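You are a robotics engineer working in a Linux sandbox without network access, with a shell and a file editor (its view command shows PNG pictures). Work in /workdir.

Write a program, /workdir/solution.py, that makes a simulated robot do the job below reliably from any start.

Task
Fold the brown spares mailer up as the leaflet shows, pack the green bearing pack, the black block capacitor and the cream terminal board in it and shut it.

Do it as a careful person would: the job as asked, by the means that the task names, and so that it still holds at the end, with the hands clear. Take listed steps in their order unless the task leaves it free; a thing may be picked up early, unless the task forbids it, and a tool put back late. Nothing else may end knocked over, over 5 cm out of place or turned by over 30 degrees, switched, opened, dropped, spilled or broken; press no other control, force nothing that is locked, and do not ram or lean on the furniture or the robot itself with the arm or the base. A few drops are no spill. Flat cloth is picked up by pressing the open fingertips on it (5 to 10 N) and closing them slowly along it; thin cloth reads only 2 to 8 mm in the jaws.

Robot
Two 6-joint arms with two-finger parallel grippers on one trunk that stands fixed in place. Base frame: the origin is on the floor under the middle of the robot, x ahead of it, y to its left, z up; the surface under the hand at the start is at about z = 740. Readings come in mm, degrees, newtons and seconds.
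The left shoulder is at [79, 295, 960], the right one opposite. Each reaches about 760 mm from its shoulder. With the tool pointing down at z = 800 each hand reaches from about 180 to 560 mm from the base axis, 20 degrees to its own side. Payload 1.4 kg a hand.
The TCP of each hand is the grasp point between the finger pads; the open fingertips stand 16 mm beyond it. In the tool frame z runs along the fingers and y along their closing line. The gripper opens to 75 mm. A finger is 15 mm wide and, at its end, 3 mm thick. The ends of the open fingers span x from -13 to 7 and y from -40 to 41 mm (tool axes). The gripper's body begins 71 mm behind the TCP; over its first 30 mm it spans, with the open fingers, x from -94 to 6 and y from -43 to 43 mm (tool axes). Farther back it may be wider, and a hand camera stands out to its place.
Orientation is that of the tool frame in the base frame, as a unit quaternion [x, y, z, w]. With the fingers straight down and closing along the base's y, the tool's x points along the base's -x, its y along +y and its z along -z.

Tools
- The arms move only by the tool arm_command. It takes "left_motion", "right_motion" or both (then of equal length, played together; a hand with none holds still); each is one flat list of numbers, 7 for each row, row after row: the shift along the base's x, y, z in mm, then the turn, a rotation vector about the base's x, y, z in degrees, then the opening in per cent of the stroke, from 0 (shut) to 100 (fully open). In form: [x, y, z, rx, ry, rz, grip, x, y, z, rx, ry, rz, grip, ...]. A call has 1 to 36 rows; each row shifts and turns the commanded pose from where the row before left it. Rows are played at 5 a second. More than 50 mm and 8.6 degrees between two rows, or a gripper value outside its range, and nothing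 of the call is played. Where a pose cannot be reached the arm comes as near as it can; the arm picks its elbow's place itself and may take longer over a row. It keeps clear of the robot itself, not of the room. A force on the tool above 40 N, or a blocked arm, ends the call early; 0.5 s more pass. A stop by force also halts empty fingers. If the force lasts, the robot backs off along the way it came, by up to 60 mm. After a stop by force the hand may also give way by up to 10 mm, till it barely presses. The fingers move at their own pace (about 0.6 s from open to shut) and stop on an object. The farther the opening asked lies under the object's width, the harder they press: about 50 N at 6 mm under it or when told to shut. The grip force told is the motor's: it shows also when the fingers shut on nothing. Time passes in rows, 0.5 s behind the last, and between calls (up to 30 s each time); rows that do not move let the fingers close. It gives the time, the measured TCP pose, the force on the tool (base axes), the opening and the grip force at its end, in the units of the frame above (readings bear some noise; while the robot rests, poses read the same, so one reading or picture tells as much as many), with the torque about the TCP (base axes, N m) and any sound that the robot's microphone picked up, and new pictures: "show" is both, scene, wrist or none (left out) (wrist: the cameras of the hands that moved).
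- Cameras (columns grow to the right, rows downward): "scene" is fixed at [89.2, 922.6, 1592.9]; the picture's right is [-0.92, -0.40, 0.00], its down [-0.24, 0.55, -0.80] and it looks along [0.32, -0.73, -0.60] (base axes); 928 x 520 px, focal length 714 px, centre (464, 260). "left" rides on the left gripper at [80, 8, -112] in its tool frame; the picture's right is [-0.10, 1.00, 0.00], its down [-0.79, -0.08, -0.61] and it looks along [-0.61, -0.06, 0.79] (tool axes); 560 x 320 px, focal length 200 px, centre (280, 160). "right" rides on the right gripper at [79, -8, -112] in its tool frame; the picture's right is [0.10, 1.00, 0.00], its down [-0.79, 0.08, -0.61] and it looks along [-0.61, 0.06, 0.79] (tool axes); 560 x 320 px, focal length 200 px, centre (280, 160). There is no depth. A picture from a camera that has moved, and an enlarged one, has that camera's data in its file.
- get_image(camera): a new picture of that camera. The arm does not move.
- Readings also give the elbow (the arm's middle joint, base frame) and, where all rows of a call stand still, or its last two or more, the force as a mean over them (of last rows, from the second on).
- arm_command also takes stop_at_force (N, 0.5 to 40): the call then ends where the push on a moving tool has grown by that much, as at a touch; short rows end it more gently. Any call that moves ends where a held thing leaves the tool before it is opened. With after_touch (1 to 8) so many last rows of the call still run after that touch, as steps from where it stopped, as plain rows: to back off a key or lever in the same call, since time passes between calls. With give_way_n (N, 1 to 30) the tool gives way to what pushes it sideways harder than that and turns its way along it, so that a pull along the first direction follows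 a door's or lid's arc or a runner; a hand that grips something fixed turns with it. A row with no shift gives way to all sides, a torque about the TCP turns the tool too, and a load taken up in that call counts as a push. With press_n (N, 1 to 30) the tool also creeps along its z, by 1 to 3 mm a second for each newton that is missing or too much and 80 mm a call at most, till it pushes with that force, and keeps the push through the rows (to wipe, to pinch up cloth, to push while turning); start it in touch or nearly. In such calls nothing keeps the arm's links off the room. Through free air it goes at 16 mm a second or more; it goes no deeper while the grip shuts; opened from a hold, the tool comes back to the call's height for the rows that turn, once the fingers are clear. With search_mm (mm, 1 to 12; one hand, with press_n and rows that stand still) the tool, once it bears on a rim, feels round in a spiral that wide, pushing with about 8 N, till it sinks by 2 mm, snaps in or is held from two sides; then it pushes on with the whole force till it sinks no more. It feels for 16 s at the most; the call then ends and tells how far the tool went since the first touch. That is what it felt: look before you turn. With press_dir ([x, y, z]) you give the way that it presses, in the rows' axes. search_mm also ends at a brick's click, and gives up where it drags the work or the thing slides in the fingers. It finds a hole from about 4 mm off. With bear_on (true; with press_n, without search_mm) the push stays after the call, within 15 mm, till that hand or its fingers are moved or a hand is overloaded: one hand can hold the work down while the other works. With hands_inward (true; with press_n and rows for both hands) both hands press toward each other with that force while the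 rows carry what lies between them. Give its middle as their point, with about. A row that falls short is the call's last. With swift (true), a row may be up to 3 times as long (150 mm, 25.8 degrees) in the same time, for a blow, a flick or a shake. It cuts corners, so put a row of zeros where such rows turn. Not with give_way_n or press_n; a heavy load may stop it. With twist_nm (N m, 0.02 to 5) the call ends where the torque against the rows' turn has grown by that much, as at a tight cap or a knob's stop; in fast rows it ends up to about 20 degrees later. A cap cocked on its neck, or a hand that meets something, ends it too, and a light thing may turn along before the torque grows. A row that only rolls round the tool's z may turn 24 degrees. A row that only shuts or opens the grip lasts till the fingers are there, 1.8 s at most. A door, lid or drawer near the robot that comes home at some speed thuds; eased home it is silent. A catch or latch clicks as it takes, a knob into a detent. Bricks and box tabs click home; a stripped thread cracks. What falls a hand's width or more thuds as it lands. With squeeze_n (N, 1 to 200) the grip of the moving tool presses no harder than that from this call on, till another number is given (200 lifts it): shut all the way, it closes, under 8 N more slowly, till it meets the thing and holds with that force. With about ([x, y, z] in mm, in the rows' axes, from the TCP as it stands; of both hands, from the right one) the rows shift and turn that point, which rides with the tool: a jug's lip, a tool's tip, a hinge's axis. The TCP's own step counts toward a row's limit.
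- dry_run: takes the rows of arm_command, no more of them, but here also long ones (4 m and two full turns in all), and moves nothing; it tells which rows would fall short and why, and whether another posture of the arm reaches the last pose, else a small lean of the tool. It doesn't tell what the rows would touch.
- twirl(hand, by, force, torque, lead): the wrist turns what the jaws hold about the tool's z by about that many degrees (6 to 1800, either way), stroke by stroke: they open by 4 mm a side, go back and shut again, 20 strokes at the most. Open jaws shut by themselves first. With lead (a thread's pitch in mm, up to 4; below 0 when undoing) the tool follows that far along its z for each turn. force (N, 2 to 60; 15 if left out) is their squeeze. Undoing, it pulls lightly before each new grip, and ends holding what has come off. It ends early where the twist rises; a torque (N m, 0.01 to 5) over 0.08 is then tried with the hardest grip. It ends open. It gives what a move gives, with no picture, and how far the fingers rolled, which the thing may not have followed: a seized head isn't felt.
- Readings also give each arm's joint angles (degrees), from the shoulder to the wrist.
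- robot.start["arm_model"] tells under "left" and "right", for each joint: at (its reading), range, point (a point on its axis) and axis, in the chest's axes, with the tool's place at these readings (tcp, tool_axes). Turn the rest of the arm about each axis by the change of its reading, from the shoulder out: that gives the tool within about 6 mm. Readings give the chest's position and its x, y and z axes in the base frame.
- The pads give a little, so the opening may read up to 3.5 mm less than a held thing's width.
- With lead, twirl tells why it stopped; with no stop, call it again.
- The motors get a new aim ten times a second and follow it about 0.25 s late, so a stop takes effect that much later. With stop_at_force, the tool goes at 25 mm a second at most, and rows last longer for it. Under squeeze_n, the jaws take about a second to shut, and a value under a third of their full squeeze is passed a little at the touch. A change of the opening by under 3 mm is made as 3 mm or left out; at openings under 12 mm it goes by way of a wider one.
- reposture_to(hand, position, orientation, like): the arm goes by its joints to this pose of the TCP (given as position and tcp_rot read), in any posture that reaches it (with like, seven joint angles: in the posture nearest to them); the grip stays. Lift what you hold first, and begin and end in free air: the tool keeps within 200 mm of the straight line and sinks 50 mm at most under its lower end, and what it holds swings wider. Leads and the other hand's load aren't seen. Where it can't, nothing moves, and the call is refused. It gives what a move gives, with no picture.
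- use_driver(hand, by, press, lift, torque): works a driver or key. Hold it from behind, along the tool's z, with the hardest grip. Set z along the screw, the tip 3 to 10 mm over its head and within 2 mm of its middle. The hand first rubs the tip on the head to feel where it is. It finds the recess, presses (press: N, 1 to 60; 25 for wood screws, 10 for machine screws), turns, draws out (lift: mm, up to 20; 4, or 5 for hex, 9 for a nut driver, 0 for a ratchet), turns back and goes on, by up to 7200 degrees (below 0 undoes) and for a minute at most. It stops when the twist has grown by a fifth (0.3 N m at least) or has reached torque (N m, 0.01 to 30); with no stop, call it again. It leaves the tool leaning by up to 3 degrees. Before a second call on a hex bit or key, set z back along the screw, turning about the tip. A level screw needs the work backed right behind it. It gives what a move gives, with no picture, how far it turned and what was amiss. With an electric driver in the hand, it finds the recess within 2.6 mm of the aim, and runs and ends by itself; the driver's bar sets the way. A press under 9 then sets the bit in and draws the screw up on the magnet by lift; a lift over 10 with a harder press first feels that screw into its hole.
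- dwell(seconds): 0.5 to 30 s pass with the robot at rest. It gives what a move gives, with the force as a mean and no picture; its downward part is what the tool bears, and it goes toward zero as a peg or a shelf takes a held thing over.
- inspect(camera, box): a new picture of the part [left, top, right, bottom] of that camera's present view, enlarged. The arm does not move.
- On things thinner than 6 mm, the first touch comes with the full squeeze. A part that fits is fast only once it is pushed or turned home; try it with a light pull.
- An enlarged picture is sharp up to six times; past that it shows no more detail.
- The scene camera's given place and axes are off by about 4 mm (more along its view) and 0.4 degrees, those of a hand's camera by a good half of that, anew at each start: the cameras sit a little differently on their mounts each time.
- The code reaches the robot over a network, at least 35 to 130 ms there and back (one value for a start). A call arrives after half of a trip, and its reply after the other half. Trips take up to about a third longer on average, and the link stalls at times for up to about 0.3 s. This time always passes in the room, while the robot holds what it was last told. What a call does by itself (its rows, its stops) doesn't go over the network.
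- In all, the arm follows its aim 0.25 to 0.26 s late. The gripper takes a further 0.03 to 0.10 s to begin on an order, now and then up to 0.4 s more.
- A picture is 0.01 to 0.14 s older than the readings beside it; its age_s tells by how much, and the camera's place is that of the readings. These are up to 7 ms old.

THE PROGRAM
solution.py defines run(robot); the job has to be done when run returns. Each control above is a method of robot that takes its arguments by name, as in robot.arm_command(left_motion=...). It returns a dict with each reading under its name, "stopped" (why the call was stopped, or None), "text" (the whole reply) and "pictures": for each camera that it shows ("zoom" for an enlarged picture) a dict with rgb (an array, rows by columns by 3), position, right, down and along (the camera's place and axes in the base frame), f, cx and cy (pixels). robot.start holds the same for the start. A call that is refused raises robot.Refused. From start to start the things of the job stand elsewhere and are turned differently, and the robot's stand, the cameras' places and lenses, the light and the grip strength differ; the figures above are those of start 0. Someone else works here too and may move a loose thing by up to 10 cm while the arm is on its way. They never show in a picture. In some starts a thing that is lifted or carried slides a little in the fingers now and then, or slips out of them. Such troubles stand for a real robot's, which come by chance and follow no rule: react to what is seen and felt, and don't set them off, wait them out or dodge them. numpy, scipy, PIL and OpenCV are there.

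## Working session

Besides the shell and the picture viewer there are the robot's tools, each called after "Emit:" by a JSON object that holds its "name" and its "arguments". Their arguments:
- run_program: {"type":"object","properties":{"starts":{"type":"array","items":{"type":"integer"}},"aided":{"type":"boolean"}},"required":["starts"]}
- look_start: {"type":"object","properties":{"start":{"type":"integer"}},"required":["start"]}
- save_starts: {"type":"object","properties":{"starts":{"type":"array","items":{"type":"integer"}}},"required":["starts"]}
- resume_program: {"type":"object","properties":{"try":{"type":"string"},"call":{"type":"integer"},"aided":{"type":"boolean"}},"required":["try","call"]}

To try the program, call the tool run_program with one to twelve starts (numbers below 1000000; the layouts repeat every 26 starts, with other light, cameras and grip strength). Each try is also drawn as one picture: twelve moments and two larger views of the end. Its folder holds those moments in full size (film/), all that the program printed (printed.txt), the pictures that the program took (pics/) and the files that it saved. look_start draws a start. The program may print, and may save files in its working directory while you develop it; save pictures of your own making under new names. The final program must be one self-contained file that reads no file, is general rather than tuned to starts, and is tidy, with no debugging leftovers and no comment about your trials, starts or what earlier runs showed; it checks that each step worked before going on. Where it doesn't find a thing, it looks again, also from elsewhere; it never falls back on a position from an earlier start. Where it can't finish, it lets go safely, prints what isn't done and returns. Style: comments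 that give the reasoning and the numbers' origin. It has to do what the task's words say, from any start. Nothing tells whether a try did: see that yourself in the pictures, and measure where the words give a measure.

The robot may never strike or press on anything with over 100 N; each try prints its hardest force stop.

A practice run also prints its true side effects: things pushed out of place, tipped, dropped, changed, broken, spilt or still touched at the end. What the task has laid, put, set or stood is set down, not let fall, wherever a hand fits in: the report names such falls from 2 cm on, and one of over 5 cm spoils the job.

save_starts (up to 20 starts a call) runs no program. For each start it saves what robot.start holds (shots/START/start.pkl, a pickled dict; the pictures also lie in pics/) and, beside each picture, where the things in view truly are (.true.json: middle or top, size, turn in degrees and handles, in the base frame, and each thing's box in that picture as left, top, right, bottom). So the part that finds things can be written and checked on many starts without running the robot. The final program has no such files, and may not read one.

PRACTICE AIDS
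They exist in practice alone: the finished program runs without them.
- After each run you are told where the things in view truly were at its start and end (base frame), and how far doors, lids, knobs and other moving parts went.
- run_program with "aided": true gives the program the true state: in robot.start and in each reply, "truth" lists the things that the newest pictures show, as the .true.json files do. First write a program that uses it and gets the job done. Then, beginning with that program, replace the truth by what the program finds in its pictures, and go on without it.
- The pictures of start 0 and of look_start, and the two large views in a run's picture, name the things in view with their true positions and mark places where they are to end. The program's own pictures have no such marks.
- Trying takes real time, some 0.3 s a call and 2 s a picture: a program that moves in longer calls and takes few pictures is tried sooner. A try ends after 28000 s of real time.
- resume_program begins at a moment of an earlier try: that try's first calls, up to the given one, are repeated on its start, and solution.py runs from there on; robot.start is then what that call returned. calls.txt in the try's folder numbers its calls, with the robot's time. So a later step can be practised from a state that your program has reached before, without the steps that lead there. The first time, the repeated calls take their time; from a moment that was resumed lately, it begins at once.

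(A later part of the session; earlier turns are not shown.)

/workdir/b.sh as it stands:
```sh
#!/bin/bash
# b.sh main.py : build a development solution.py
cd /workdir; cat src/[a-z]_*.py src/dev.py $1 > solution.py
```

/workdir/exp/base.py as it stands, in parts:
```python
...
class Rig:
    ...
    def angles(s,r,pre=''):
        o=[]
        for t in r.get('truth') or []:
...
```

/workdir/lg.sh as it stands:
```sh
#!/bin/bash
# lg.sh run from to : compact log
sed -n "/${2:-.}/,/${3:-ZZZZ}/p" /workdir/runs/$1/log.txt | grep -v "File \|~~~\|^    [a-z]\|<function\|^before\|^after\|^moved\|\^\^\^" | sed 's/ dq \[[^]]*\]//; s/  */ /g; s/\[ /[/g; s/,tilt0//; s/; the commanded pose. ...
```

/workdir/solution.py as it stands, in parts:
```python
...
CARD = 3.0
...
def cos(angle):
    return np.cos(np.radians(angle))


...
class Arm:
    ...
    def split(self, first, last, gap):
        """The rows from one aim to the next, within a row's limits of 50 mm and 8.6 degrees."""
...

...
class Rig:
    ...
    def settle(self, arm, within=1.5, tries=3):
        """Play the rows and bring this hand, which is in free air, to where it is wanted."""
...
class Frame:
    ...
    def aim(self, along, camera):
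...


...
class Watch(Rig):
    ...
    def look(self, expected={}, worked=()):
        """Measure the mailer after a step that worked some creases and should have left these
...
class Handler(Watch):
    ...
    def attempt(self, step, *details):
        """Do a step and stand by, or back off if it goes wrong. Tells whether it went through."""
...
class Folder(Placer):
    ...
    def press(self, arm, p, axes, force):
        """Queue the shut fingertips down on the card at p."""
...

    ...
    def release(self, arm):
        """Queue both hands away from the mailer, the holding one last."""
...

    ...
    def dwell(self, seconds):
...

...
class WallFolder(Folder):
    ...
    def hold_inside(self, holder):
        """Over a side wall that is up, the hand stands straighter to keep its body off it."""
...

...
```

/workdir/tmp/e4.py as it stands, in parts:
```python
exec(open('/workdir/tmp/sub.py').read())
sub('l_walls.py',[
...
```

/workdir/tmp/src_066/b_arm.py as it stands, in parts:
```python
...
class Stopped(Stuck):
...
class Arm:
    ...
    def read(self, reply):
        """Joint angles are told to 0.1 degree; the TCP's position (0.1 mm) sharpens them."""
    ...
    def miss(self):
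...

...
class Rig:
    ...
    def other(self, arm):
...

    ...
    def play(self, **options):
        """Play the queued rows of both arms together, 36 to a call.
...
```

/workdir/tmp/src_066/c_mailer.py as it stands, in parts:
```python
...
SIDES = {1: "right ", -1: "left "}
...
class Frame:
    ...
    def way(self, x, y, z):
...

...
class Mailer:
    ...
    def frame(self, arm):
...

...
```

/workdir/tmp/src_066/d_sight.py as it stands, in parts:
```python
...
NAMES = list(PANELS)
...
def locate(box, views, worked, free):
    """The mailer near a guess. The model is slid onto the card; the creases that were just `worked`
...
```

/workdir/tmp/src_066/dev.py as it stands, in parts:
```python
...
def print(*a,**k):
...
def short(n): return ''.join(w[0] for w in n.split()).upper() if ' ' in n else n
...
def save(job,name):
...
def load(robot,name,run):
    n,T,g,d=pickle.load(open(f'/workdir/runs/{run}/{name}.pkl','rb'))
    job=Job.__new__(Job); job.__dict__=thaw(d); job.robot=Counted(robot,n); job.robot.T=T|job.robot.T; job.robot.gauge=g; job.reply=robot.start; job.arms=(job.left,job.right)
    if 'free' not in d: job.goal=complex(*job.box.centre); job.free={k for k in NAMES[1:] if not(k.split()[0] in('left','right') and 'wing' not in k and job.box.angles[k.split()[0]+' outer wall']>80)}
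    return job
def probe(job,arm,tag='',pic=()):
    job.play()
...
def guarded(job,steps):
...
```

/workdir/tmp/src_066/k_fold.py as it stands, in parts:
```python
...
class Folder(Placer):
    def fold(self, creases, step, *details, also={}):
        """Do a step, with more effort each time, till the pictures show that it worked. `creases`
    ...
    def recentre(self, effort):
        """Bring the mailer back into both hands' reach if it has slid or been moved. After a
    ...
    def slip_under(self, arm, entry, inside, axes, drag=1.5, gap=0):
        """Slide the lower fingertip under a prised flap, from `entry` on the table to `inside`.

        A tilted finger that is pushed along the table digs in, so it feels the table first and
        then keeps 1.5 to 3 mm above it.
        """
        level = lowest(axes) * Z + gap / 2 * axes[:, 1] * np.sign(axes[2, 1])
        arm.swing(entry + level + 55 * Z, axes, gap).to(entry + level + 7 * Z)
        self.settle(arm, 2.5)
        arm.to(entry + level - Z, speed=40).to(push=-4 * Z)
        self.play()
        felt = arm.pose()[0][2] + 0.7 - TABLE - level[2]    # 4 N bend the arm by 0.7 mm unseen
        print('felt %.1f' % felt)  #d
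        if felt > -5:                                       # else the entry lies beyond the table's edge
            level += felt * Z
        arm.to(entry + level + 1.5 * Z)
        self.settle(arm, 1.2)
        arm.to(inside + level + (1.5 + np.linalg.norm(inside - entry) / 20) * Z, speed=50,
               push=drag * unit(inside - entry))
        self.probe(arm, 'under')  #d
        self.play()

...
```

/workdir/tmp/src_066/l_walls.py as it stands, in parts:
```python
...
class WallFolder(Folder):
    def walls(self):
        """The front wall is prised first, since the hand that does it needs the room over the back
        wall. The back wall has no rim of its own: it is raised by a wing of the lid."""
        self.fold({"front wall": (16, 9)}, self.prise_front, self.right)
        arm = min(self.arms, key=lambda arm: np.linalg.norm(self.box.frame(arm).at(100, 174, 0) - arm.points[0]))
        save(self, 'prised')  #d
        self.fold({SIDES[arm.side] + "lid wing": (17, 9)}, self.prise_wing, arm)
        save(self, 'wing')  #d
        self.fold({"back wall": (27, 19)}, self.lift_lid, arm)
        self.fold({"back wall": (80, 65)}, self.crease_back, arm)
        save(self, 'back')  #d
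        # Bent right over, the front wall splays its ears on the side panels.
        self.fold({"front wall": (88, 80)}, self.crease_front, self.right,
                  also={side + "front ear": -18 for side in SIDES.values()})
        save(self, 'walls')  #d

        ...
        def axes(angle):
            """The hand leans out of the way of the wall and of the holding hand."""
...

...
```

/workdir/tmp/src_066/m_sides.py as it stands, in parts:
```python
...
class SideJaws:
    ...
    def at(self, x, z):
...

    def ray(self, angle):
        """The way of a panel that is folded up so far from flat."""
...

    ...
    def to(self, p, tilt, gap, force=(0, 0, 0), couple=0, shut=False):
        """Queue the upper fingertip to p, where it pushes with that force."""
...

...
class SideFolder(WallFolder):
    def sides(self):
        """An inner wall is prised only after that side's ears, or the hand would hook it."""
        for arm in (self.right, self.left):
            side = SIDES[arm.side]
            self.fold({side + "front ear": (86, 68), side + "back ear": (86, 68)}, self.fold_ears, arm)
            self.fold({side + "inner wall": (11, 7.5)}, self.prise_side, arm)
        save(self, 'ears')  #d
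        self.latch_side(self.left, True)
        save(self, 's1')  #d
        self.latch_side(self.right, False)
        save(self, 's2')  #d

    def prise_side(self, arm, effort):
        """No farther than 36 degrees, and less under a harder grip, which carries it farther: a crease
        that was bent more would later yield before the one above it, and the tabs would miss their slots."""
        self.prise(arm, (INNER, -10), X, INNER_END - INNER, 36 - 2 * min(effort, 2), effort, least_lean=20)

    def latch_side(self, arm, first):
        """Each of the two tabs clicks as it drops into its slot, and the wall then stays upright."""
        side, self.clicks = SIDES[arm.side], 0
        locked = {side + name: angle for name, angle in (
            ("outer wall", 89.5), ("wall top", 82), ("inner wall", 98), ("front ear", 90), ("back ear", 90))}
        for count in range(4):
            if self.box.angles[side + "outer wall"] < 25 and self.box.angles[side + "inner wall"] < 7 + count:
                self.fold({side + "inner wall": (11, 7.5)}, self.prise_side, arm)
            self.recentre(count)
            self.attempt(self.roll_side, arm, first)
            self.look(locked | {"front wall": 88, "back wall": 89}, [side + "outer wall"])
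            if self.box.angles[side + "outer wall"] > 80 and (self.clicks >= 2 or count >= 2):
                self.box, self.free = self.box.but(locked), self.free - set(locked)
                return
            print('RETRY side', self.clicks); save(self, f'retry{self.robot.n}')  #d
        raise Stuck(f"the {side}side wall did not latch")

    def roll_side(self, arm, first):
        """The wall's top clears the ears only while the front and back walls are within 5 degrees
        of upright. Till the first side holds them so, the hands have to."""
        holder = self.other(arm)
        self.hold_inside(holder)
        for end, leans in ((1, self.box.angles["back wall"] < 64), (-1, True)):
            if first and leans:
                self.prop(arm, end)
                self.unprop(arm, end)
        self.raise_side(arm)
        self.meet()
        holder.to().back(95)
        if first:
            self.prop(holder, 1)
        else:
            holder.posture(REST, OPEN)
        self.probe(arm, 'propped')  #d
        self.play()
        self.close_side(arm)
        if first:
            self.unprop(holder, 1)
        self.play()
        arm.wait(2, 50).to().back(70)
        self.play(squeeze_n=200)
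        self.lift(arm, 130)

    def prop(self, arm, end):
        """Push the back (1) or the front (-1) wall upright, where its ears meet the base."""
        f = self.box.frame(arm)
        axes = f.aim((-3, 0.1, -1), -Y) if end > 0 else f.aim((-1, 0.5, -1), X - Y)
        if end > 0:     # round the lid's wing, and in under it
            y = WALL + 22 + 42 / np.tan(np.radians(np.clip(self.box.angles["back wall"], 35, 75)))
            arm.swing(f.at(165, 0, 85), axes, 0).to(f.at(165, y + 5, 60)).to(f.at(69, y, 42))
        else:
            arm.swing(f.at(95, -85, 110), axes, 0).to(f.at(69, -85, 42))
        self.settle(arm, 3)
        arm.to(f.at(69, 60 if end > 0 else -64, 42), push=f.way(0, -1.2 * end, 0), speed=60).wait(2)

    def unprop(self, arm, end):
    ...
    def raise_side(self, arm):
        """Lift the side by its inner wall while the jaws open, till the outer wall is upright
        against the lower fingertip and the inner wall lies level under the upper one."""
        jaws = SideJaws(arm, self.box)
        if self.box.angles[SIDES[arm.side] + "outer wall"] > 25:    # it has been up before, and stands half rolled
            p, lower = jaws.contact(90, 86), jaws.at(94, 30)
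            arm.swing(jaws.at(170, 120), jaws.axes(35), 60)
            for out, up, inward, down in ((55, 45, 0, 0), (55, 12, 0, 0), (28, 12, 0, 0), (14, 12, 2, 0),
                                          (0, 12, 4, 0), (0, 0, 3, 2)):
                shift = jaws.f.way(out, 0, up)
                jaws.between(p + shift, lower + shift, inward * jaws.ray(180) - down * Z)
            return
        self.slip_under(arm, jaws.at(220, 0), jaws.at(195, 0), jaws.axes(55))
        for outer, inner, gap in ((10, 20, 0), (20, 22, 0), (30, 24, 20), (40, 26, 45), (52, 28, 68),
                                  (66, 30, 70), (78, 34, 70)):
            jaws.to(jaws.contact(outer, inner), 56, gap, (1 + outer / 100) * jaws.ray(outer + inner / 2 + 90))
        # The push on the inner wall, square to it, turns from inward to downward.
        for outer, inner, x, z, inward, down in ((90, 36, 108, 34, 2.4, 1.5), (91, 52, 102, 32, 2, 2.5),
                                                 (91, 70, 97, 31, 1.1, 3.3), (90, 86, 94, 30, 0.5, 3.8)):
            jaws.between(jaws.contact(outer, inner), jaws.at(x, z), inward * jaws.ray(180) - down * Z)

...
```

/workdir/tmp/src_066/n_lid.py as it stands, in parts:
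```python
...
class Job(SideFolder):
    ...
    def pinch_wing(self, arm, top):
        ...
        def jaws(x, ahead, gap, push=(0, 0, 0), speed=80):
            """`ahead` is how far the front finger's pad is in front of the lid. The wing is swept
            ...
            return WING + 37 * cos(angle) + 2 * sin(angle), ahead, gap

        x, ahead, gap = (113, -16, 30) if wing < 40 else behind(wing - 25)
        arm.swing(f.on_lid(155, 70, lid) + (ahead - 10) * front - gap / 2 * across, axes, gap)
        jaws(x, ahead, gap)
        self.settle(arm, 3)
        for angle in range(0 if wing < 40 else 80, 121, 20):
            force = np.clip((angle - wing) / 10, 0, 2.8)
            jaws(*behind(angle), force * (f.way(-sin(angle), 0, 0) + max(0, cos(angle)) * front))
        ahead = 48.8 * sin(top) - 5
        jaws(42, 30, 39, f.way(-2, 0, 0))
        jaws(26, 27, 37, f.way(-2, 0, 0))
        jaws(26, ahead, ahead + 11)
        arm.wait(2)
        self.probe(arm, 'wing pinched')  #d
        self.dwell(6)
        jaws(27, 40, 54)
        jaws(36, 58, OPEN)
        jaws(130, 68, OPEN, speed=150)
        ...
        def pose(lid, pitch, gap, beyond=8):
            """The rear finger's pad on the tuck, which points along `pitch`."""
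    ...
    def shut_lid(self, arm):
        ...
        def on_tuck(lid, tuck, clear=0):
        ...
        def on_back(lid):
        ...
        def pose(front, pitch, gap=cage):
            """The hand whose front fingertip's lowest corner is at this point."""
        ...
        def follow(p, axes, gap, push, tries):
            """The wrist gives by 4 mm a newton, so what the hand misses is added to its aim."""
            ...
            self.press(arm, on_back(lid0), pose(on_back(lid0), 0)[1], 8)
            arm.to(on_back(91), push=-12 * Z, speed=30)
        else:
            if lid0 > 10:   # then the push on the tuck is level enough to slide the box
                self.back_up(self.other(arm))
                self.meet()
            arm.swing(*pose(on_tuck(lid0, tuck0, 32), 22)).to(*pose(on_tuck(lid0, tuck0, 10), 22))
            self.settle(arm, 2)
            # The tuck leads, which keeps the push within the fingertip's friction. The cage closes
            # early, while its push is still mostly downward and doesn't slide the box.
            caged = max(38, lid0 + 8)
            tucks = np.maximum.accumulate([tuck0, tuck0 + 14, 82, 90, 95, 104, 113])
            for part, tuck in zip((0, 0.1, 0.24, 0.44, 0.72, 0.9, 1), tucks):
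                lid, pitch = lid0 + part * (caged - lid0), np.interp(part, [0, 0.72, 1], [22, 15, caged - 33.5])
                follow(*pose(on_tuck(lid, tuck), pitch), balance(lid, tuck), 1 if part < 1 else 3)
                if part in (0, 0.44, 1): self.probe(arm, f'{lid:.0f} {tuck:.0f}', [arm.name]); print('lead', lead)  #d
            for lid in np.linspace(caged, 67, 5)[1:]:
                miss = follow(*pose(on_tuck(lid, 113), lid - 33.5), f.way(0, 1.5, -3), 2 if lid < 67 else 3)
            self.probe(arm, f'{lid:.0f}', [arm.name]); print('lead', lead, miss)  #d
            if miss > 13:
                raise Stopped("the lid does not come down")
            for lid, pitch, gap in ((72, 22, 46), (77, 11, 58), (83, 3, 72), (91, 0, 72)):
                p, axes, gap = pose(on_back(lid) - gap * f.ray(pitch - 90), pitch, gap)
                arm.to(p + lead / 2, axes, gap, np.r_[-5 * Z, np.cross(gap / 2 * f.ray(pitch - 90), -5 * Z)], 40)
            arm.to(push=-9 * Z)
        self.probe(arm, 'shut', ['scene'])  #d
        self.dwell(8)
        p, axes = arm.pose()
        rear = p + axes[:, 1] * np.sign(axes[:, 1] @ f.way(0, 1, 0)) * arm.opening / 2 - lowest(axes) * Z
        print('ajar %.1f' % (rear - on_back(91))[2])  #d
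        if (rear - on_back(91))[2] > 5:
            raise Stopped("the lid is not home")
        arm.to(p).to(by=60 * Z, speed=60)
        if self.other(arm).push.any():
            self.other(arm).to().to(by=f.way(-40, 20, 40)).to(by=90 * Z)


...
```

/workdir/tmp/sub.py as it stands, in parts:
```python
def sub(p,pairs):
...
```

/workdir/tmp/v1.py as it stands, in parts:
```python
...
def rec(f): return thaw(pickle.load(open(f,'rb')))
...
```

```bash
cd /workdir; cat > tmp/e1.py <<'E'
exec(open('/workdir/tmp/sub.py').read())
sub('src/k_fold.py',[("""        if felt > -5:                                       # else the entry lies beyond the table's edge
            level += felt * Z
""","""        if -5 < felt < 3.5:     # else the entry lies beyond the table's edge, or the hand on a part
            level += felt * Z
""")])
sub('src/m_sides.py',[(('''        """An inner wall is prised only''','''    def prise_side'''),'''        """An inner wall is prised only after that side's ears, or the hand would hook it. The side
        whose wing was prised is rolled first, while the back wall still leans that wing out of the way."""
        first, second = self.wing_hand, self.other(self.wing_hand)
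        for arm in (second, first):
            side = SIDES[arm.side]
            self.fold({side + "front ear": (86, 68), side + "back ear": (86, 68)}, self.fold_ears, arm)
            self.fold({side + "inner wall": (11, 7.5)}, self.prise_side, arm)
        save(self, 'ears')  #d
        self.latch_side(first, True)
        save(self, 's1')  #d
        self.latch_side(second, False)
        save(self, 's2')  #d

'''),
("""        self.slip_under(arm, jaws.at(220, 0), jaws.at(195, 0), jaws.axes(55))
""","""        # Tilted any farther, the gripper's body would not clear a part that is parked there.
        self.slip_under(arm, jaws.at(220, 0), jaws.at(196, 0), jaws.axes(49))
        if arm.miss() @ jaws.ray(180) > 12:
            raise Stopped("the fingertip did not get under the inner wall")
"""),
("""        self.probe(arm, 'propped')  #d
        self.play()
""","""        self.probe(arm, 'propped')  #d
        self.play()
        if arm.miss()[2] > 11.5:    # with no card to bear its push the hand sinks by 15 mm, else by 6
            raise Stopped("the side wall did not come up")
"""),
])
sub('src/l_walls.py',[("""        arm = min(self.arms, key=lambda arm: np.linalg.norm(self.box.frame(arm).at(100, 174, 0) - arm.points[0]))
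""","""        arm = min(self.arms, key=lambda arm: np.linalg.norm(self.box.frame(arm).at(100, 174, 0) - arm.points[0]))
        self.wing_hand = arm
""")])
E
cat tmp/sub.py; python3 tmp/e1.py; sed -n 50,66p src/m_sides.py
cat > tmp/v10.py <<'E'
exec(open('/workdir/tmp/v1.py').read())
for n in (291,298,322,351,411):
    D=rec(f'/workdir/runs/066_start13/look{n}.pkl'); t=D['true']; V=D['views']
    for worked in (['left outer wall'],['left outer wall','left inner wall']):
        score,share,b=locate(D['box'],V,worked,set(NAMES[1:]))
        print(n,worked,'%.0f %.2f'%(score,share),[f'{short(k)}{t.angles[k]:.0f}:{b.angles[k]:.0f}' for k in('left outer wall','left wall top','left inner wall')])
E
OMP_NUM_THREADS=1 timeout 300 python3 tmp/v10.py
```

```text
def sub(p,pairs):
    p='/workdir/src/'+p; s=open(p).read()
    for a,b in pairs:
        if isinstance(a,tuple): i=s.index(a[0]); j=s.index(a[1],i) if a[1] else len(s); s=s[:i]+b+s[j:]
        else:
            assert s.count(a)==1,(p,a,s.count(a)); s=s.replace(a,b)
    open(p,'w').write(s)


class SideFolder(WallFolder):
    def sides(self):
        """An inner wall is prised only after that side's ears, or the hand would hook it."""
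        for arm in (self.right, self.left):
            side = SIDES[arm.side]
            self.fold({side + "front ear": (86, 68), side + "back ear": (86, 68)}, self.fold_ears, arm)
            self.fold({side + "inner wall": (11, 7.5)}, self.prise_side, arm)
        save(self, 'ears')  #d
        self.latch_side(self.left, True)
        save(self, 's1')  #d
        self.latch_side(self.right, False)
        save(self, 's2')  #d

    def prise_side(self, arm, effort):
        """No farther than 36 degrees, and less under a harder grip, which carries it farther: a crease
291 ['left outer wall'] 4360 0.89 ['LOW0:2', 'LWT3:9', 'LIW28:15']
291 ['left outer wall', 'left inner wall'] 4367 0.91 ['LOW0:1', 'LWT3:5', 'LIW28:22']
298 ['left outer wall'] 4489 0.94 ['LOW0:-0', 'LWT3:11', 'LIW28:17']
298 ['left outer wall', 'left inner wall'] 4487 0.94 ['LOW0:-1', 'LWT3:10', 'LIW28:19']
322 ['left outer wall'] 4395 0.89 ['LOW11:16', 'LWT38:18', 'LIW29:47']
322 ['left outer wall', 'left inner wall'] 4379 0.83 ['LOW11:14', 'LWT38:13', 'LIW29:31']
351 ['left outer wall'] 4334 0.90 ['LOW8:6', 'LWT38:78', 'LIW30:-11']
351 ['left outer wall', 'left inner wall'] 4347 0.87 ['LOW8:6', 'LWT38:77', 'LIW30:-5']
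411 ['left outer wall'] 4280 0.93 ['LOW10:9', 'LWT69:60', 'LIW33:42']
411 ['left outer wall', 'left inner wall'] 4279 0.93 ['LOW10:9', 'LWT69:61', 'LIW33:41']Traceback (most recent call last):
  File "/workdir/tmp/e1.py", line 2, in <module>
    sub('src/k_fold.py',[("""        if felt > -5:                                       # else the entry lies beyond the table's edge
    ~~~^^^^^^^^^^^^^^^^^^^^^^^^^^^^^^^^^^^^^^^^^^^^^^^^^^^^^^^^^^^^^^^^^^^^^^^^^^^^^^^^^^^^^^^^^^^^^^^^^^^^^^^^^^^^^^^^^^^^^^^^^^^^^^^
                level += felt * Z
                ^^^^^^^^^^^^^^^^^
    ""","""        if -5 < felt < 3.5:     # else the entry lies beyond the table's edge, or the hand on a part
    ^^^^^^^^^^^^^^^^^^^^^^^^^^^^^^^^^^^^^^^^^^^^^^^^^^^^^^^^^^^^^^^^^^^^^^^^^^^^^^^^^^^^^^^^^^^^^^^^^^^^^^^^^^^
                level += felt * Z
                ^^^^^^^^^^^^^^^^^
    """)])
    ^^^^^^
  File "<string>", line 2, in sub
FileNotFoundError: [Errno 2] No such file or directory: '/workdir/src/src/k_fold.py'
```

```bash
cd /workdir; sed -i "s#'src/#'#g" tmp/e1.py; python3 tmp/e1.py; cat > tmp/e2.py <<'E'
exec(open('/workdir/tmp/sub.py').read())
sub('m_sides.py',[("""        for count in range(4):
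            if self.box.angles[side + "outer wall"] < 25 and self.box.angles[side + "inner wall"] < 7 + count:
""","""        for count in range(4):
            outer, top, inner = (self.box.angles[side + name] for name in ("outer wall", "wall top", "inner wall"))
            if count and outer < 25 < top + inner:
                self.attempt(self.iron_side, arm)
                self.look({side + "outer wall": 0, side + "wall top": top / 2, side + "inner wall": inner / 2})
            elif outer < 25 and top + inner < 6 + 2 * count:
"""),
("""    def latch_side(self, arm, first):
""","""    def iron_side(self, arm):
        \"\"\"Stroke a side flat that a failed try has left curled. That takes half of the curl out.\"\"\"
        f = self.box.frame(arm)
        self.hold_inside(self.other(arm))
        self.press(arm, f.at(110, -12, CARD), f.aim((-0.1, 0.55, -1), -Y), 3)
        arm.to(by=f.way(90, 0, 0), push=f.way(3, 0, -4), speed=40).to(push=-6 * Z)
        self.dwell(8)
        self.release(arm)

    def latch_side(self, arm, first):
""")])
sub('dev.py',[("""    return job
def probe""","""    job.wing_hand=job.right if job.box.angles['right lid wing']>job.box.angles['left lid wing'] else job.left
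    return job
def probe""")])
E
python3 tmp/e2.py
cat > t/r.py <<'E'
import os
def run(robot):
    s=os.getcwd().split('start')[-1]
    if s=='13':
        job=load(robot,'ears','066_start13')
        guarded(job,[lambda:job.latch_side(job.left,True)])
    if s=='20':
        job=load(robot,'ears','066_start20')
        guarded(job,[lambda:job.latch_side(job.right,True),lambda:job.latch_side(job.left,False),'fill'])
    if s=='16':
        job=load(robot,'packed','066_start16')
        print(job.box.centre,job.box.yaw,job.box.angles)
        guarded(job,[lambda:job.fold({"right lid wing": (93, 89)}, job.fold_wing, job.right)])
E
cp src/n_lid.py tmp/n_keep.py
python3 - <<'E'
exec(open('/workdir/tmp/sub.py').read())
sub('n_lid.py',[("""max(0, cos(angle)) * front))
""","""max(0, cos(angle)) * front))
            if angle < 90: self.probe(arm, f'sweep {angle}', ['scene', 'right', 'left'])  #d
"""),("""        self.settle(arm, 3)
        for angle in range(0 if""","""        self.settle(arm, 3)
        self.probe(arm, 'behind', ['scene', 'right', 'left'])  #d
        for angle in range(0 if""")])
E
./b.sh t/r.py; cp tmp/n_keep.py src/n_lid.py; python3 -c "import ast;ast.parse(open('/workdir/solution.py').read())"
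```

```text
(no output)
```

Emit:
{"name": "resume_program", "arguments": {"try": "066_start16", "call": 365, "aided": true}}

```text
start 16: the program ran to its end; ended at 814 s after 34 calls; force stops 0; side effects: none; picture: runs/067_start16/film.png
truly, at the start (base frame, mm): brown spares mailer middle [380.0, 100.0, 742.0], turned -111.0 degrees; green bearing pack middle [540.0, 225.0, 749.0], turned -122.0 degrees; brown spares mailer inside top [384.0, 99.0, 743.0], turned -111.0 degrees; black block capacitor middle [589.0, 393.0, 750.0], turned 100.0 degrees; cream terminal board middle [489.0, -236.0, 751.0], turned 22.0 degrees; brown spares mailer right front ear middle [262.0, 29.0, 742.0], turned to -0.0 degrees (shut 90.0, open 0.0); brown spares mailer right wall top middle [325.0, -39.0, 742.0], turned to -0.0 degrees (shut 90.0, open 0.0); brown spares mailer right outer wall middle [337.0, -9.0, 742.0], turned to -0.0 degrees (shut 90.0, open 0.0); brown spares mailer right inner wall middle [314.0, -69.0, 742.0], turned to -0.0 degrees (shut 90.0, open 0.0); brown spares mailer front wall middle [301.0, 131.0, 742.0], turned to -0.0 degrees (shut 90.0, open 0.0); brown spares mailer right back ear middle [418.0, -33.0, 742.0], turned to -0.0 degrees (shut 90.0, open 0.0); brown spares mailer left front ear middle [342.0, 233.0, 742.0], turned to -0.0 degrees (shut 90.0, open 0.0); brown spares mailer left outer wall middle [423.0, 210.0, 742.0], turned to -0.0 degrees (shut 90.0, open 0.0); brown spares mailer left wall top middle [435.0, 240.0, 742.0], turned to -0.0 degrees (shut 90.0, open 0.0); brown spares mailer back wall middle [460.0, 69.0, 742.0], turned to -0.1 degrees (shut 90.0, open 0.0); brown spares mailer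 left inner wall middle [446.0, 269.0, 742.0], turned to -0.0 degrees (shut 90.0, open 0.0)
truly, at the end (base frame, mm): brown spares mailer middle [399.0, -17.0, 741.0], turned -90.0 degrees; green bearing pack middle [397.0, -18.0, 752.0], turned 179.0 degrees; brown spares mailer inside top [403.0, -17.0, 743.0], turned -90.0 degrees; black block capacitor middle [399.0, 28.0, 753.0], turned -1.0 degrees; cream terminal board middle [399.0, -61.0, 754.0], turned 179.0 degrees; brown spares mailer right lid wing middle [460.0, -92.0, 859.0], turned to 94.9 degrees (shut 90.0, open 0.0); brown spares mailer right wall top middle [400.0, -103.0, 800.0], turned to 81.3 degrees (shut 90.0, open 0.0); brown spares mailer left lid wing middle [472.0, 80.0, 853.0], turned to 18.0 degrees (shut 90.0, open 0.0); brown spares mailer left wall top middle [399.0, 68.0, 800.0], turned to 80.3 degrees (shut 90.0, open 0.0); brown spares mailer right outer wall middle [400.0, -106.0, 771.0], turned to 89.6 degrees (shut 90.0, open 0.0); brown spares mailer tuck flap middle [511.0, -17.0, 923.0], turned to -1.0 degrees (shut 90.0, open 0.0); brown spares mailer right inner wall middle [400.0, -99.0, 772.0], turned to 97.9 degrees (shut 90.0, open 0.0); brown spares mailer left front ear middle [367.0, 67.0, 769.0], turned to 89.5 degrees (shut 90.0, open 0.0); brown spares mailer left outer wall middle [399.0, 71.0, 771.0], turned to 89.6 degrees (shut 90.0, open 0.0); brown spares mailer left inner wall middle [399.0, 64.0, 772.0], turned to 98.9 degrees (shut 90.0, open 0.0); brown spares mailer lid middle [478.0, -17.0, 850.0], turned to -23.6 degrees (shut 90.0, open 0.0)
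truly, parts that move: brown spares mailer right front ear turns from 90 (shut) to 0 (open) degrees: -0 at the start, -31.1 to 153 on the way, 89.5 at the end; brown spares mailer right wall top turns from 90 (shut) to 0 (open) degrees: -0 at the start, -0 to 98.9 on the way, 81.3 at the end; brown spares mailer right outer wall turns from 90 (shut) to 0 (open) degrees: -0 at the start, -0.1 to 90.5 on the way, 89.6 at the end; brown spares mailer right inner wall turns from 90 (shut) to 0 (open) degrees: -0 at the start, -0.5 to 101.9 on the way, 97.9 at the end; brown spares mailer front wall turns from 90 (shut) to 0 (open) degrees: -0 at the start, -0 to 147.7 on the way, 89.5 at the end; brown spares mailer right back ear turns from 90 (shut) to 0 (open) degrees: -0 at the start, -5.2 to 151.6 on the way, 89.5 at the end; brown spares mailer left front ear turns from 90 (shut) to 0 (open) degrees: -0 at the start, -31.1 to 152.7 on the way, 89.5 at the end; brown spares mailer left outer wall turns from 90 (shut) to 0 (open) degrees: -0 at the start, -0.3 to 90.5 on the way, 89.6 at the end
```

Emit:
{"name": "resume_program", "arguments": {"try": "066_start20", "call": 238, "aided": true}}

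```text
start 20: the program ran to its end; ended at 766 s after 127 calls; force stops 0; side effects: none; picture: runs/068_start20/film.png
truly, at the start (base frame, mm): brown spares mailer middle [345.0, 20.0, 742.0], turned -46.0 degrees; green bearing pack middle [375.0, 310.0, 749.0], turned 134.0 degrees; brown spares mailer inside top [348.0, 23.0, 743.0], turned -46.0 degrees; black block capacitor middle [259.0, 279.0, 750.0], turned -80.0 degrees; cream terminal board middle [345.0, -245.0, 751.0], turned 30.0 degrees; brown spares mailer left lid wing middle [400.0, 209.0, 742.0], turned to -0.0 degrees (shut 90.0, open 0.0); brown spares mailer left back ear middle [330.0, 158.0, 742.0], turned to -0.0 degrees (shut 90.0, open 0.0); brown spares mailer front wall middle [284.0, -39.0, 742.0], turned to -0.0 degrees (shut 90.0, open 0.0); brown spares mailer lid middle [468.0, 137.0, 742.0], turned to -0.0 degrees (shut 90.0, open 0.0); brown spares mailer right front ear middle [360.0, -117.0, 742.0], turned to -0.0 degrees (shut 90.0, open 0.0); brown spares mailer back wall middle [407.0, 79.0, 742.0], turned to -0.1 degrees (shut 90.0, open 0.0); brown spares mailer tuck flap middle [526.0, 193.0, 742.0], turned to 0.0 degrees (shut 90.0, open 0.0); brown spares mailer left front ear middle [208.0, 41.0, 742.0], turned to -0.0 degrees (shut 90.0, open 0.0); brown spares mailer left outer wall middle [264.0, 105.0, 742.0], turned to -0.0 degrees (shut 90.0, open 0.0); brown spares mailer left wall top middle [242.0, 128.0, 742.0], turned to -0.0 degrees (shut 90.0, open 0.0); brown spares mailer left inner wall middle [220.0, 151.0, 742.0], turned to -0.0 degrees (shut 90.0, open 0.0)
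truly, at the end (base frame, mm): brown spares mailer middle [414.0, 2.0, 741.0], turned -87.0 degrees; green bearing pack middle [413.0, 0.0, 752.0], turned 3.0 degrees; brown spares mailer inside top [418.0, 3.0, 743.0], turned -87.0 degrees; black block capacitor middle [411.0, 46.0, 753.0], turned 3.0 degrees; cream terminal board middle [413.0, -43.0, 754.0], turned 3.0 degrees; brown spares mailer left wall top middle [410.0, 88.0, 800.0], turned to 81.0 degrees (shut 90.0, open 0.0); brown spares mailer left lid wing middle [490.0, 105.0, 850.0], turned to 0.2 degrees (shut 90.0, open 0.0); brown spares mailer right lid wing middle [495.0, -91.0, 852.0], turned to 13.8 degrees (shut 90.0, open 0.0); brown spares mailer right wall top middle [418.0, -83.0, 800.0], turned to 79.5 degrees (shut 90.0, open 0.0); brown spares mailer left outer wall middle [410.0, 91.0, 771.0], turned to 89.6 degrees (shut 90.0, open 0.0); brown spares mailer left inner wall middle [410.0, 84.0, 772.0], turned to 98.2 degrees (shut 90.0, open 0.0); brown spares mailer right outer wall middle [418.0, -86.0, 771.0], turned to 89.6 degrees (shut 90.0, open 0.0); brown spares mailer right inner wall middle [418.0, -79.0, 772.0], turned to 99.7 degrees (shut 90.0, open 0.0); brown spares mailer left back ear middle [442.0, 89.0, 770.0], turned to 89.5 degrees (shut 90.0, open 0.0); brown spares mailer tuck flap middle [530.0, 8.0, 921.0], turned to -1.1 degrees (shut 90.0, open 0.0); brown spares mailer lid middle [495.0, 6.0, 849.0], turned to -24.9 degrees (shut 90.0, open 0.0)
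truly, parts that move: brown spares mailer left lid wing turns from 90 (shut) to 0 (open) degrees: -0 at the start, -0 to 0.2 on the way, 0.2 at the end; brown spares mailer left back ear turns from 90 (shut) to 0 (open) degrees: -0 at the start, -2 to 151.5 on the way, 89.5 at the end; brown spares mailer front wall turns from 90 (shut) to 0 (open) degrees: -0 at the start, -0 to 144.2 on the way, 89.4 at the end; brown spares mailer lid turns from 90 (shut) to 0 (open) degrees: -0 at the start, -47.2 to 0.3 on the way, -24.9 at the end; brown spares mailer right front ear turns from 90 (shut) to 0 (open) degrees: -0 at the start, -21.7 to 147 on the way, 89.5 at the end; brown spares mailer back wall turns from 90 (shut) to 0 (open) degrees: -0.1 at the start, -0.1 to 135.4 on the way, 89.2 at the end; brown spares mailer tuck flap turns from 90 (shut) to 0 (open) degrees: 0 at the start, -1.4 to 0.2 on the way, -1.1 at the end; brown spares mailer left front ear turns from 90 (shut) to 0 (open) degrees: -0 at the start, -21.7 to 148.6 on the way, 89.5 at the end
```

Emit:
{"name": "resume_program", "arguments": {"try": "066_start13", "call": 266, "aided": true}}

```text
start 13: the program ran to its end; ended at 649 s after 27 calls; force stops 1, the hardest at 40 N; side effects: none; picture: runs/069_start13/film.png
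truly, at the start (base frame, mm): brown spares mailer middle [408.0, 33.0, 742.0], turned -70.0 degrees; green bearing pack middle [488.0, 294.0, 749.0], turned -94.0 degrees; brown spares mailer inside top [411.0, 34.0, 743.0], turned -70.0 degrees; black block capacitor middle [391.0, 344.0, 750.0], turned -33.0 degrees; cream terminal board middle [475.0, -297.0, 751.0], turned 77.0 degrees; brown spares mailer left inner wall middle [344.0, 203.0, 742.0], turned to -0.0 degrees (shut 90.0, open 0.0); brown spares mailer left wall top middle [355.0, 173.0, 742.0], turned to -0.0 degrees (shut 90.0, open 0.0); brown spares mailer left outer wall middle [367.0, 143.0, 742.0], turned to -0.0 degrees (shut 90.0, open 0.0); brown spares mailer left front ear middle [291.0, 106.0, 742.0], turned to -0.0 degrees (shut 90.0, open 0.0); brown spares mailer left back ear middle [448.0, 165.0, 742.0], turned to -0.0 degrees (shut 90.0, open 0.0); brown spares mailer front wall middle [328.0, 3.0, 742.0], turned to -0.0 degrees (shut 90.0, open 0.0); brown spares mailer right front ear middle [367.0, -100.0, 742.0], turned to -0.0 degrees (shut 90.0, open 0.0); brown spares mailer left lid wing middle [533.0, 184.0, 742.0], turned to -0.0 degrees (shut 90.0, open 0.0); brown spares mailer back wall middle [488.0, 63.0, 742.0], turned to -0.1 degrees (shut 90.0, open 0.0); brown spares mailer right outer wall middle [449.0, -77.0, 742.0], turned to -0.0 degrees (shut 90.0, open 0.0); brown spares mailer right wall top middle [460.0, -108.0, 742.0], turned to -0.0 degrees (shut 90.0, open 0.0)
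truly, at the end (base frame, mm): brown spares mailer middle [413.0, 19.0, 741.0], turned -92.0 degrees; green bearing pack middle [484.0, 325.0, 749.0], turned -88.0 degrees; brown spares mailer inside top [417.0, 18.0, 743.0], turned -92.0 degrees; black block capacitor middle [391.0, 344.0, 750.0], turned -33.0 degrees; cream terminal board middle [488.0, -333.0, 751.0], turned 84.0 degrees; brown spares mailer left lid wing middle [478.0, 114.0, 855.0], turned to 0.1 degrees (shut 90.0, open 0.0); brown spares mailer right lid wing middle [463.0, -80.0, 856.0], turned to 22.3 degrees (shut 90.0, open 0.0); brown spares mailer tuck flap middle [479.0, 16.0, 934.0], turned to -1.0 degrees (shut 90.0, open 0.0); brown spares mailer left wall top middle [416.0, 104.0, 800.0], turned to 80.6 degrees (shut 90.0, open 0.0); brown spares mailer left front ear middle [383.0, 105.0, 770.0], turned to 89.5 degrees (shut 90.0, open 0.0); brown spares mailer left outer wall middle [416.0, 107.0, 771.0], turned to 89.6 degrees (shut 90.0, open 0.0); brown spares mailer left inner wall middle [416.0, 100.0, 772.0], turned to 98.6 degrees (shut 90.0, open 0.0); brown spares mailer right inner wall middle [406.0, -162.0, 748.0], turned to 9.5 degrees (shut 90.0, open 0.0); brown spares mailer right front ear middle [377.0, -67.0, 770.0], turned to 85.8 degrees (shut 90.0, open 0.0); brown spares mailer lid middle [474.0, 16.0, 854.0], turned to -0.1 degrees (shut 90.0, open 0.0); brown spares mailer left back ear middle [449.0, 102.0, 770.0], turned to 89.5 degrees (shut 90.0, open 0.0)
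truly, parts that move: brown spares mailer left inner wall turns from 90 (shut) to 0 (open) degrees: -0 at the start, -0 to 102.1 on the way, 98.6 at the end; brown spares mailer left wall top turns from 90 (shut) to 0 (open) degrees: -0 at the start, -0 to 99.1 on the way, 80.6 at the end; brown spares mailer left outer wall turns from 90 (shut) to 0 (open) degrees: -0 at the start, -0.1 to 90.6 on the way, 89.6 at the end; brown spares mailer left front ear turns from 90 (shut) to 0 (open) degrees: -0 at the start, -31.8 to 153.2 on the way, 89.5 at the end; brown spares mailer left back ear turns from 90 (shut) to 0 (open) degrees: -0 at the start, -3.4 to 146.1 on the way, 89.5 at the end; brown spares mailer front wall turns from 90 (shut) to 0 (open) degrees: -0 at the start, -0 to 147.8 on the way, 88 at the end; brown spares mailer right front ear turns from 90 (shut) to 0 (open) degrees: -0 at the start, -31.8 to 149.4 on the way, 85.8 at the end; brown spares mailer left lid wing turns from 90 (shut) to 0 (open) degrees: -0 at the start, -0 to 0.2 on the way, 0.1 at the end
```

```bash
cd /workdir; for r in $(ls runs | tail -3); do echo "=== $r"; ./lg.sh $r | grep -vE '^ (green|black|cream|spot|err|grip|opening|hang|slid|out)' | cut -c1-200; done
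```

```text
=== 067_start16

[404.2 -15.3] -89.80651066004084 {'base': np.float64(1.9852806314957547e-05), 'front wall': np.float64(93.16702096175023), 'back wall': np.float64(88.5215992127707), 'lid': np.float64(-23.274220715454
[behind] c373 t792 box(402,-16,-90) BW89 FW89 LBE90 LFE90 LIW100 LLW18 LOW90 LWT80 lid-24 RBE90 RIW98 ROW90 RWT81
[sweep 0] c377 t793 box(402,-16,-90) lid-21  r tip [115.6 94.2 91.5] miss [0.1 -3.8 0.5] F [0.9 -1.8 0.3] gap 30.1
[sweep 20] c381 t794 box(402,-16,-90,tilt1) BW91 lid-12 RLW14  r tip [113.8 75.8 96.2] miss [2. -1.7 3. ] F [0.5 -2.7 1.2] gap 39.7
[sweep 40] c385 t796 box(402,-16,-90,tilt1) lid-9 RLW25  r tip [110.3 72.2 100.4] miss [0.6 -3. 1.3] F [-0.9 -3.5 0.9] gap 50.5
[sweep 60] c389 t797 box(402,-16,-90,tilt1) lid-11 RLW49
[sweep 80] c393 t798 box(402,-16,-90,tilt1) lid-14 RLW77  r tip [89.7 64.2 104.7] miss [0.8 -0.4 -1.1] F [-2.5 -0.9 -0.4] gap 58.6
[wing pinched] c394 t800 box(402,-15,-90) lid-24 RLW160
[look RLW] c399 t813 box(402,-15,-90) RFE90 RLW95  share 0.86 (403,-15,-90) RLW96 FW93 BW91 lid-25 | d(1.7,0.5,0.4) FW+4 LLW-3
=== 068_start20

felt 0.7
[under] c248 t558 box(423,5,-88) BW77 FW86 LBE88 LFE87 RBE87 RFE84 RIW9
[propped] c251 t571 box(419,5,-86) BW84 RBE89 RFE89 RIW28 ROW90 RWT66  r tip [72.9 -18.6 44.9] miss [-3. 4.6 5.2] F [0.1 0.2 -1.2] gap 63.2
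[rolled] c252 t573 box(418,10,-85) RIW69 RWT90  r tip [75.2 -18.1 24.2] miss [4.9 4.2 5.3] F [1.3 -0.4 -0.8] gap 31.6
[pinched] c253 t576 box(417,4,-86) FW84 RIW110 RWT70  r tip [87.7 -20.9 22.8] miss [-2.7 7. 5.2] F [-0. 0.7 -3.7] gap 8.8
[down -7] c254 t577 box(418,3,-86) RIW102 RWT78  r tip [89.3 -21.4 20.3] miss [-2.4 7.4 7.1] F [2.1 -1. -2.9] gap 11.6
 !! 255 heard: click, click
[down -14] c255 t578 box(417,4,-86) RIW100 RWT80  r tip [90.8 -22.5 20. ] miss [-2. 8.5 7.2] F [1.7 -1. -1. ] gap 16.0
[look ROW] c261 t587 box(417,2,-87) BW87 FW87 LIW9 RLW19  share 0.91 (419,1,-87) ROW90 FW90 BW88 lid-1 | d(2.2,-0.8,-0.5) FW+3 RWT+5 LOW-3
felt 0.0
[under] c269 t600 box(417,2,-87) LIW15 LWT4  l tip [198.8 -14.3 4.7] miss [-2.8 0.3 1.3] F [-3.2 0.7 -0.7] gap 0.0
[propped] c270 t608 box(417,2,-87) LFE89 LIW28 LOW88 LWT68  l tip [74.1 -21.1 42.4] miss [-4.2 7.1 7.8] F [0.1 -0.1 -2.3] gap 63.2
[rolled] c271 t610 box(418,-4,-87) LIW60 LOW90 LWT99  l tip [74.5 -18.1 23.4] miss [5.6 4.1 6. ] F [1.5 -0.9 0.6] gap 32.0
[pinched] c272 t612 box(415,5,-88) LBE90 LIW100 LWT71  l tip [87.3 -19.2 22.8] miss [-2.3 5.3 5.2] F [0.7 -0.8 -0.3] gap 14.3
[down -7] c273 t614 box(418,4,-88) LWT79  l tip [90.2 -18.4 21.7] miss [-3.2 4.4 5.7] F [2.2 -2.5 0.7] gap 10.5
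 !! 274 heard: click, click
[down -14] c274 t615 box(418,3,-88) LWT81  l tip [91.8 -18. 21.3] miss [-3. 4.1 5.9] F [1.3 -1.8 0.1] gap 15.6
[look LOW] c280 t623 box(418,5,-87) BW89 FW89 LIW98  share 0.89 (419,6,-87) LOW91 FW92 BW89 lid-1 | d(0.8,0.9,-0.2) FW+3 RWT+3
[flat] c281 t630 box(418,5,-87) BW85 lid-47 RLW14  r tip [59.7 114. 106.4] miss [2.4 -1.2 -0.7] F [1.4 0.4 -1.4] gap 0.0
[look lid] c286 t640 box(418,5,-87)   share 0.89 (419,6,-87) lid-25 FW93 BW89 | d(1.3,0.7,-0.3) FW+4 BW+4 lid+22 RWT+3 RLW-3
[look ] c313 t683 box(418,5,-87) BW89 lid-25
[look ] c344 t736 box(418,5,-87) 
[look ] c365 t766 box(418,5,-87) 
== fill done, cpu 18
=== 069_start13

felt -0.1
[under] c277 t615 box(416,7,-92) BW79 FW88 LBE85 LFE87 LIW14 LWT6 RBE85 RFE86
[propped] c282 t630 box(413,7,-93) BW88 LBE90 LFE90 LIW25 LOW90 LWT68 RLW22  l tip [74.7 -19.7 44.6] miss [-4.8 5.7 5.5] F [-1.7 1.1 -3.8] gap 63.1
[rolled] c283 t632 box(413,4,-93) LIW59 LWT99  l tip [76.7 -18.8 23.6] miss [3.4 4.8 5.8] F [1.2 -0.8 0.3] gap 31.7
[pinched] c284 t634 box(411,14,-93) BW86 LIW85 LWT81  l tip [87.3 -20.9 25.3] miss [-2.3 6.9 2.7] F [0.2 0.6 -3.2] gap 18.5
[down -7] c285 t636 box(412,14,-93) LBE93 LFE94 LIW88 LWT78  l tip [88.2 -21.8 23.8] miss [-1.3 7.9 3.5] F [2.7 -1.6 0.1] gap 19.6
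[down -14] c286 t638 box(412,13,-93) LBE90 LFE90 LIW102  l tip [93.8 -21.1 22. ] miss [-4.9 7.1 5.2] F [1.2 -1.3 -2. ] gap 16.4
 !! 287 heard: click, click
[down -21] c287 t640 box(412,13,-93) LIW100 LWT81  l tip [94.9 -21.2 21.4] miss [-4.4 7.2 5.6] F [0.6 -1.1 -1. ] gap 21.3
[look LOW] c293 t648 box(409,17,-92) RIW10  share 0.96 (411,17,-92) LOW90 FW91 BW88 lid-2 | d(2.0,-0.3,-0.0) FW+3 LWT+3
```

```bash
cd /workdir
cat > tmp/e3.py <<'E'
exec(open('/workdir/tmp/sub.py').read())
sub('n_lid.py',[(("""            # The tuck leads, which keeps""","""                follow(*pose(on_tuck(lid, tuck), pitch)"""),"""            # Unless the lid is bent some 24 degrees by the time the tuck is square, the push is not
            # within the fingertip's friction. The cage closes early, while its push is still mostly
            # downward and doesn't slide the box.
            caged = max(38, min(lid0 + 44, 50), lid0 + 8)
            tucks = np.maximum.accumulate([tuck0, tuck0 + 14, 82, 90, 95, 104, 113])
            for part, tuck in zip((0, 0.1, 0.24, 0.44, 0.72, 0.9, 1), tucks):
                lid = np.interp(part, [0, 0.44, 1], [lid0, lid0 + min(24, 0.6 * (caged - lid0)), caged])
                pitch = np.interp(part, [0, 0.72, 1], [22, 15, caged - 33.5])
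"""),("""(rear - on_back(91))[2] > 5:""","""(rear - on_back(91))[2] > 1.5:      # it reads -2 when home, and 3 with the tuck on the wall""")])
E
python3 tmp/e3.py
cat > t/r.py <<'E'
def run(robot):
    job=load(robot,'packed','066_start16')
    guarded(job,['flaps',lambda:job.recentre(0),lambda:job.attempt(job.shut_lid,job.right),lambda:job.look({"lid": 90, "tuck": 88}, ["lid"])])
E
./b.sh t/r.py
```

```text
(no output)
```

Emit:
{"name": "resume_program", "arguments": {"try": "066_start16", "call": 365, "aided": true}}

```text
start 16: the program ran to its end; ended at 906 s after 73 calls; force stops 0; side effects: none; picture: runs/070_start16/film.png
truly, at the start (base frame, mm): brown spares mailer middle [380.0, 100.0, 742.0], turned -111.0 degrees; green bearing pack middle [540.0, 225.0, 749.0], turned -122.0 degrees; brown spares mailer inside top [384.0, 99.0, 743.0], turned -111.0 degrees; black block capacitor middle [589.0, 393.0, 750.0], turned 100.0 degrees; cream terminal board middle [489.0, -236.0, 751.0], turned 22.0 degrees; brown spares mailer right front ear middle [262.0, 29.0, 742.0], turned to -0.0 degrees (shut 90.0, open 0.0); brown spares mailer right wall top middle [325.0, -39.0, 742.0], turned to -0.0 degrees (shut 90.0, open 0.0); brown spares mailer right outer wall middle [337.0, -9.0, 742.0], turned to -0.0 degrees (shut 90.0, open 0.0); brown spares mailer right inner wall middle [314.0, -69.0, 742.0], turned to -0.0 degrees (shut 90.0, open 0.0); brown spares mailer front wall middle [301.0, 131.0, 742.0], turned to -0.0 degrees (shut 90.0, open 0.0); brown spares mailer right back ear middle [418.0, -33.0, 742.0], turned to -0.0 degrees (shut 90.0, open 0.0); brown spares mailer left front ear middle [342.0, 233.0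, 742.0], turned to -0.0 degrees (shut 90.0, open 0.0); brown spares mailer left outer wall middle [423.0, 210.0, 742.0], turned to -0.0 degrees (shut 90.0, open 0.0); brown spares mailer left wall top middle [435.0, 240.0, 742.0], turned to -0.0 degrees (shut 90.0, open 0.0); brown spares mailer back wall middle [460.0, 69.0, 742.0], turned to -0.1 degrees (shut 90.0, open 0.0); brown spares mailer left inner wall middle [446.0, 269.0, 742.0], turned to -0.0 degrees (shut 90.0, open 0.0)
truly, at the end (base frame, mm): brown spares mailer middle [403.0, -16.0, 741.0], turned -88.0 degrees; green bearing pack middle [400.0, -17.0, 752.0], turned -180.0 degrees; brown spares mailer inside top [407.0, -16.0, 743.0], turned -88.0 degrees; black block capacitor middle [401.0, 29.0, 753.0], turned 1.0 degrees; cream terminal board middle [403.0, -60.0, 754.0], turned -180.0 degrees; brown spares mailer right wall top middle [405.0, -102.0, 800.0], turned to 82.8 degrees (shut 90.0, open 0.0); brown spares mailer left wall top middle [400.0, 69.0, 800.0], turned to 80.3 degrees (shut 90.0, open 0.0); brown spares mailer right outer wall middle [405.0, -105.0, 771.0], turned to 89.6 degrees (shut 90.0, open 0.0); brown spares mailer right lid wing middle [405.0, -92.0, 776.0], turned to 95.0 degrees (shut 90.0, open 0.0); brown spares mailer right inner wall middle [405.0, -98.0, 772.0], turned to 96.4 degrees (shut 90.0, open 0.0); brown spares mailer left outer wall middle [400.0, 72.0, 771.0], turned to 89.6 degrees (shut 90.0, open 0.0); brown spares mailer left lid wing middle [401.0, 60.0, 776.0], turned to 92.8 degrees (shut 90.0, open 0.0); brown spares mailer left inner wall middle [400.0, 65.0, 772.0], turned to 98.9 degrees (shut 90.0, open 0.0); brown spares mailer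 lid middle [403.0, -16.0, 797.0], turned to 91.1 degrees (shut 90.0, open 0.0); brown spares mailer front wall middle [346.0, -18.0, 770.0], turned to 89.1 degrees (shut 90.0, open 0.0); brown spares mailer tuck flap middle [349.0, -18.0, 769.0], turned to 88.4 degrees (shut 90.0, open 0.0)
truly, parts that move: brown spares mailer right front ear turns from 90 (shut) to 0 (open) degrees: -0 at the start, -0 to 89.5 on the way, 89.5 at the end; brown spares mailer right wall top turns from 90 (shut) to 0 (open) degrees: -0 at the start, -0 to 83 on the way, 82.8 at the end; brown spares mailer right outer wall turns from 90 (shut) to 0 (open) degrees: -0 at the start, -0 to 90.1 on the way, 89.6 at the end; brown spares mailer right inner wall turns from 90 (shut) to 0 (open) degrees: -0 at the start, -0 to 98.2 on the way, 96.4 at the end; brown spares mailer front wall turns from 90 (shut) to 0 (open) degrees: -0 at the start, -0 to 89.6 on the way, 89.1 at the end; brown spares mailer right back ear turns from 90 (shut) to 0 (open) degrees: -0 at the start, -0 to 89.5 on the way, 89.5 at the end; brown spares mailer left front ear turns from 90 (shut) to 0 (open) degrees: -0 at the start, -0 to 89.5 on the way, 89.5 at the end; brown spares mailer left outer wall turns from 90 (shut) to 0 (open) degrees: -0 at the start, -0 to 89.8 on the way, 89.6 at the end
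```

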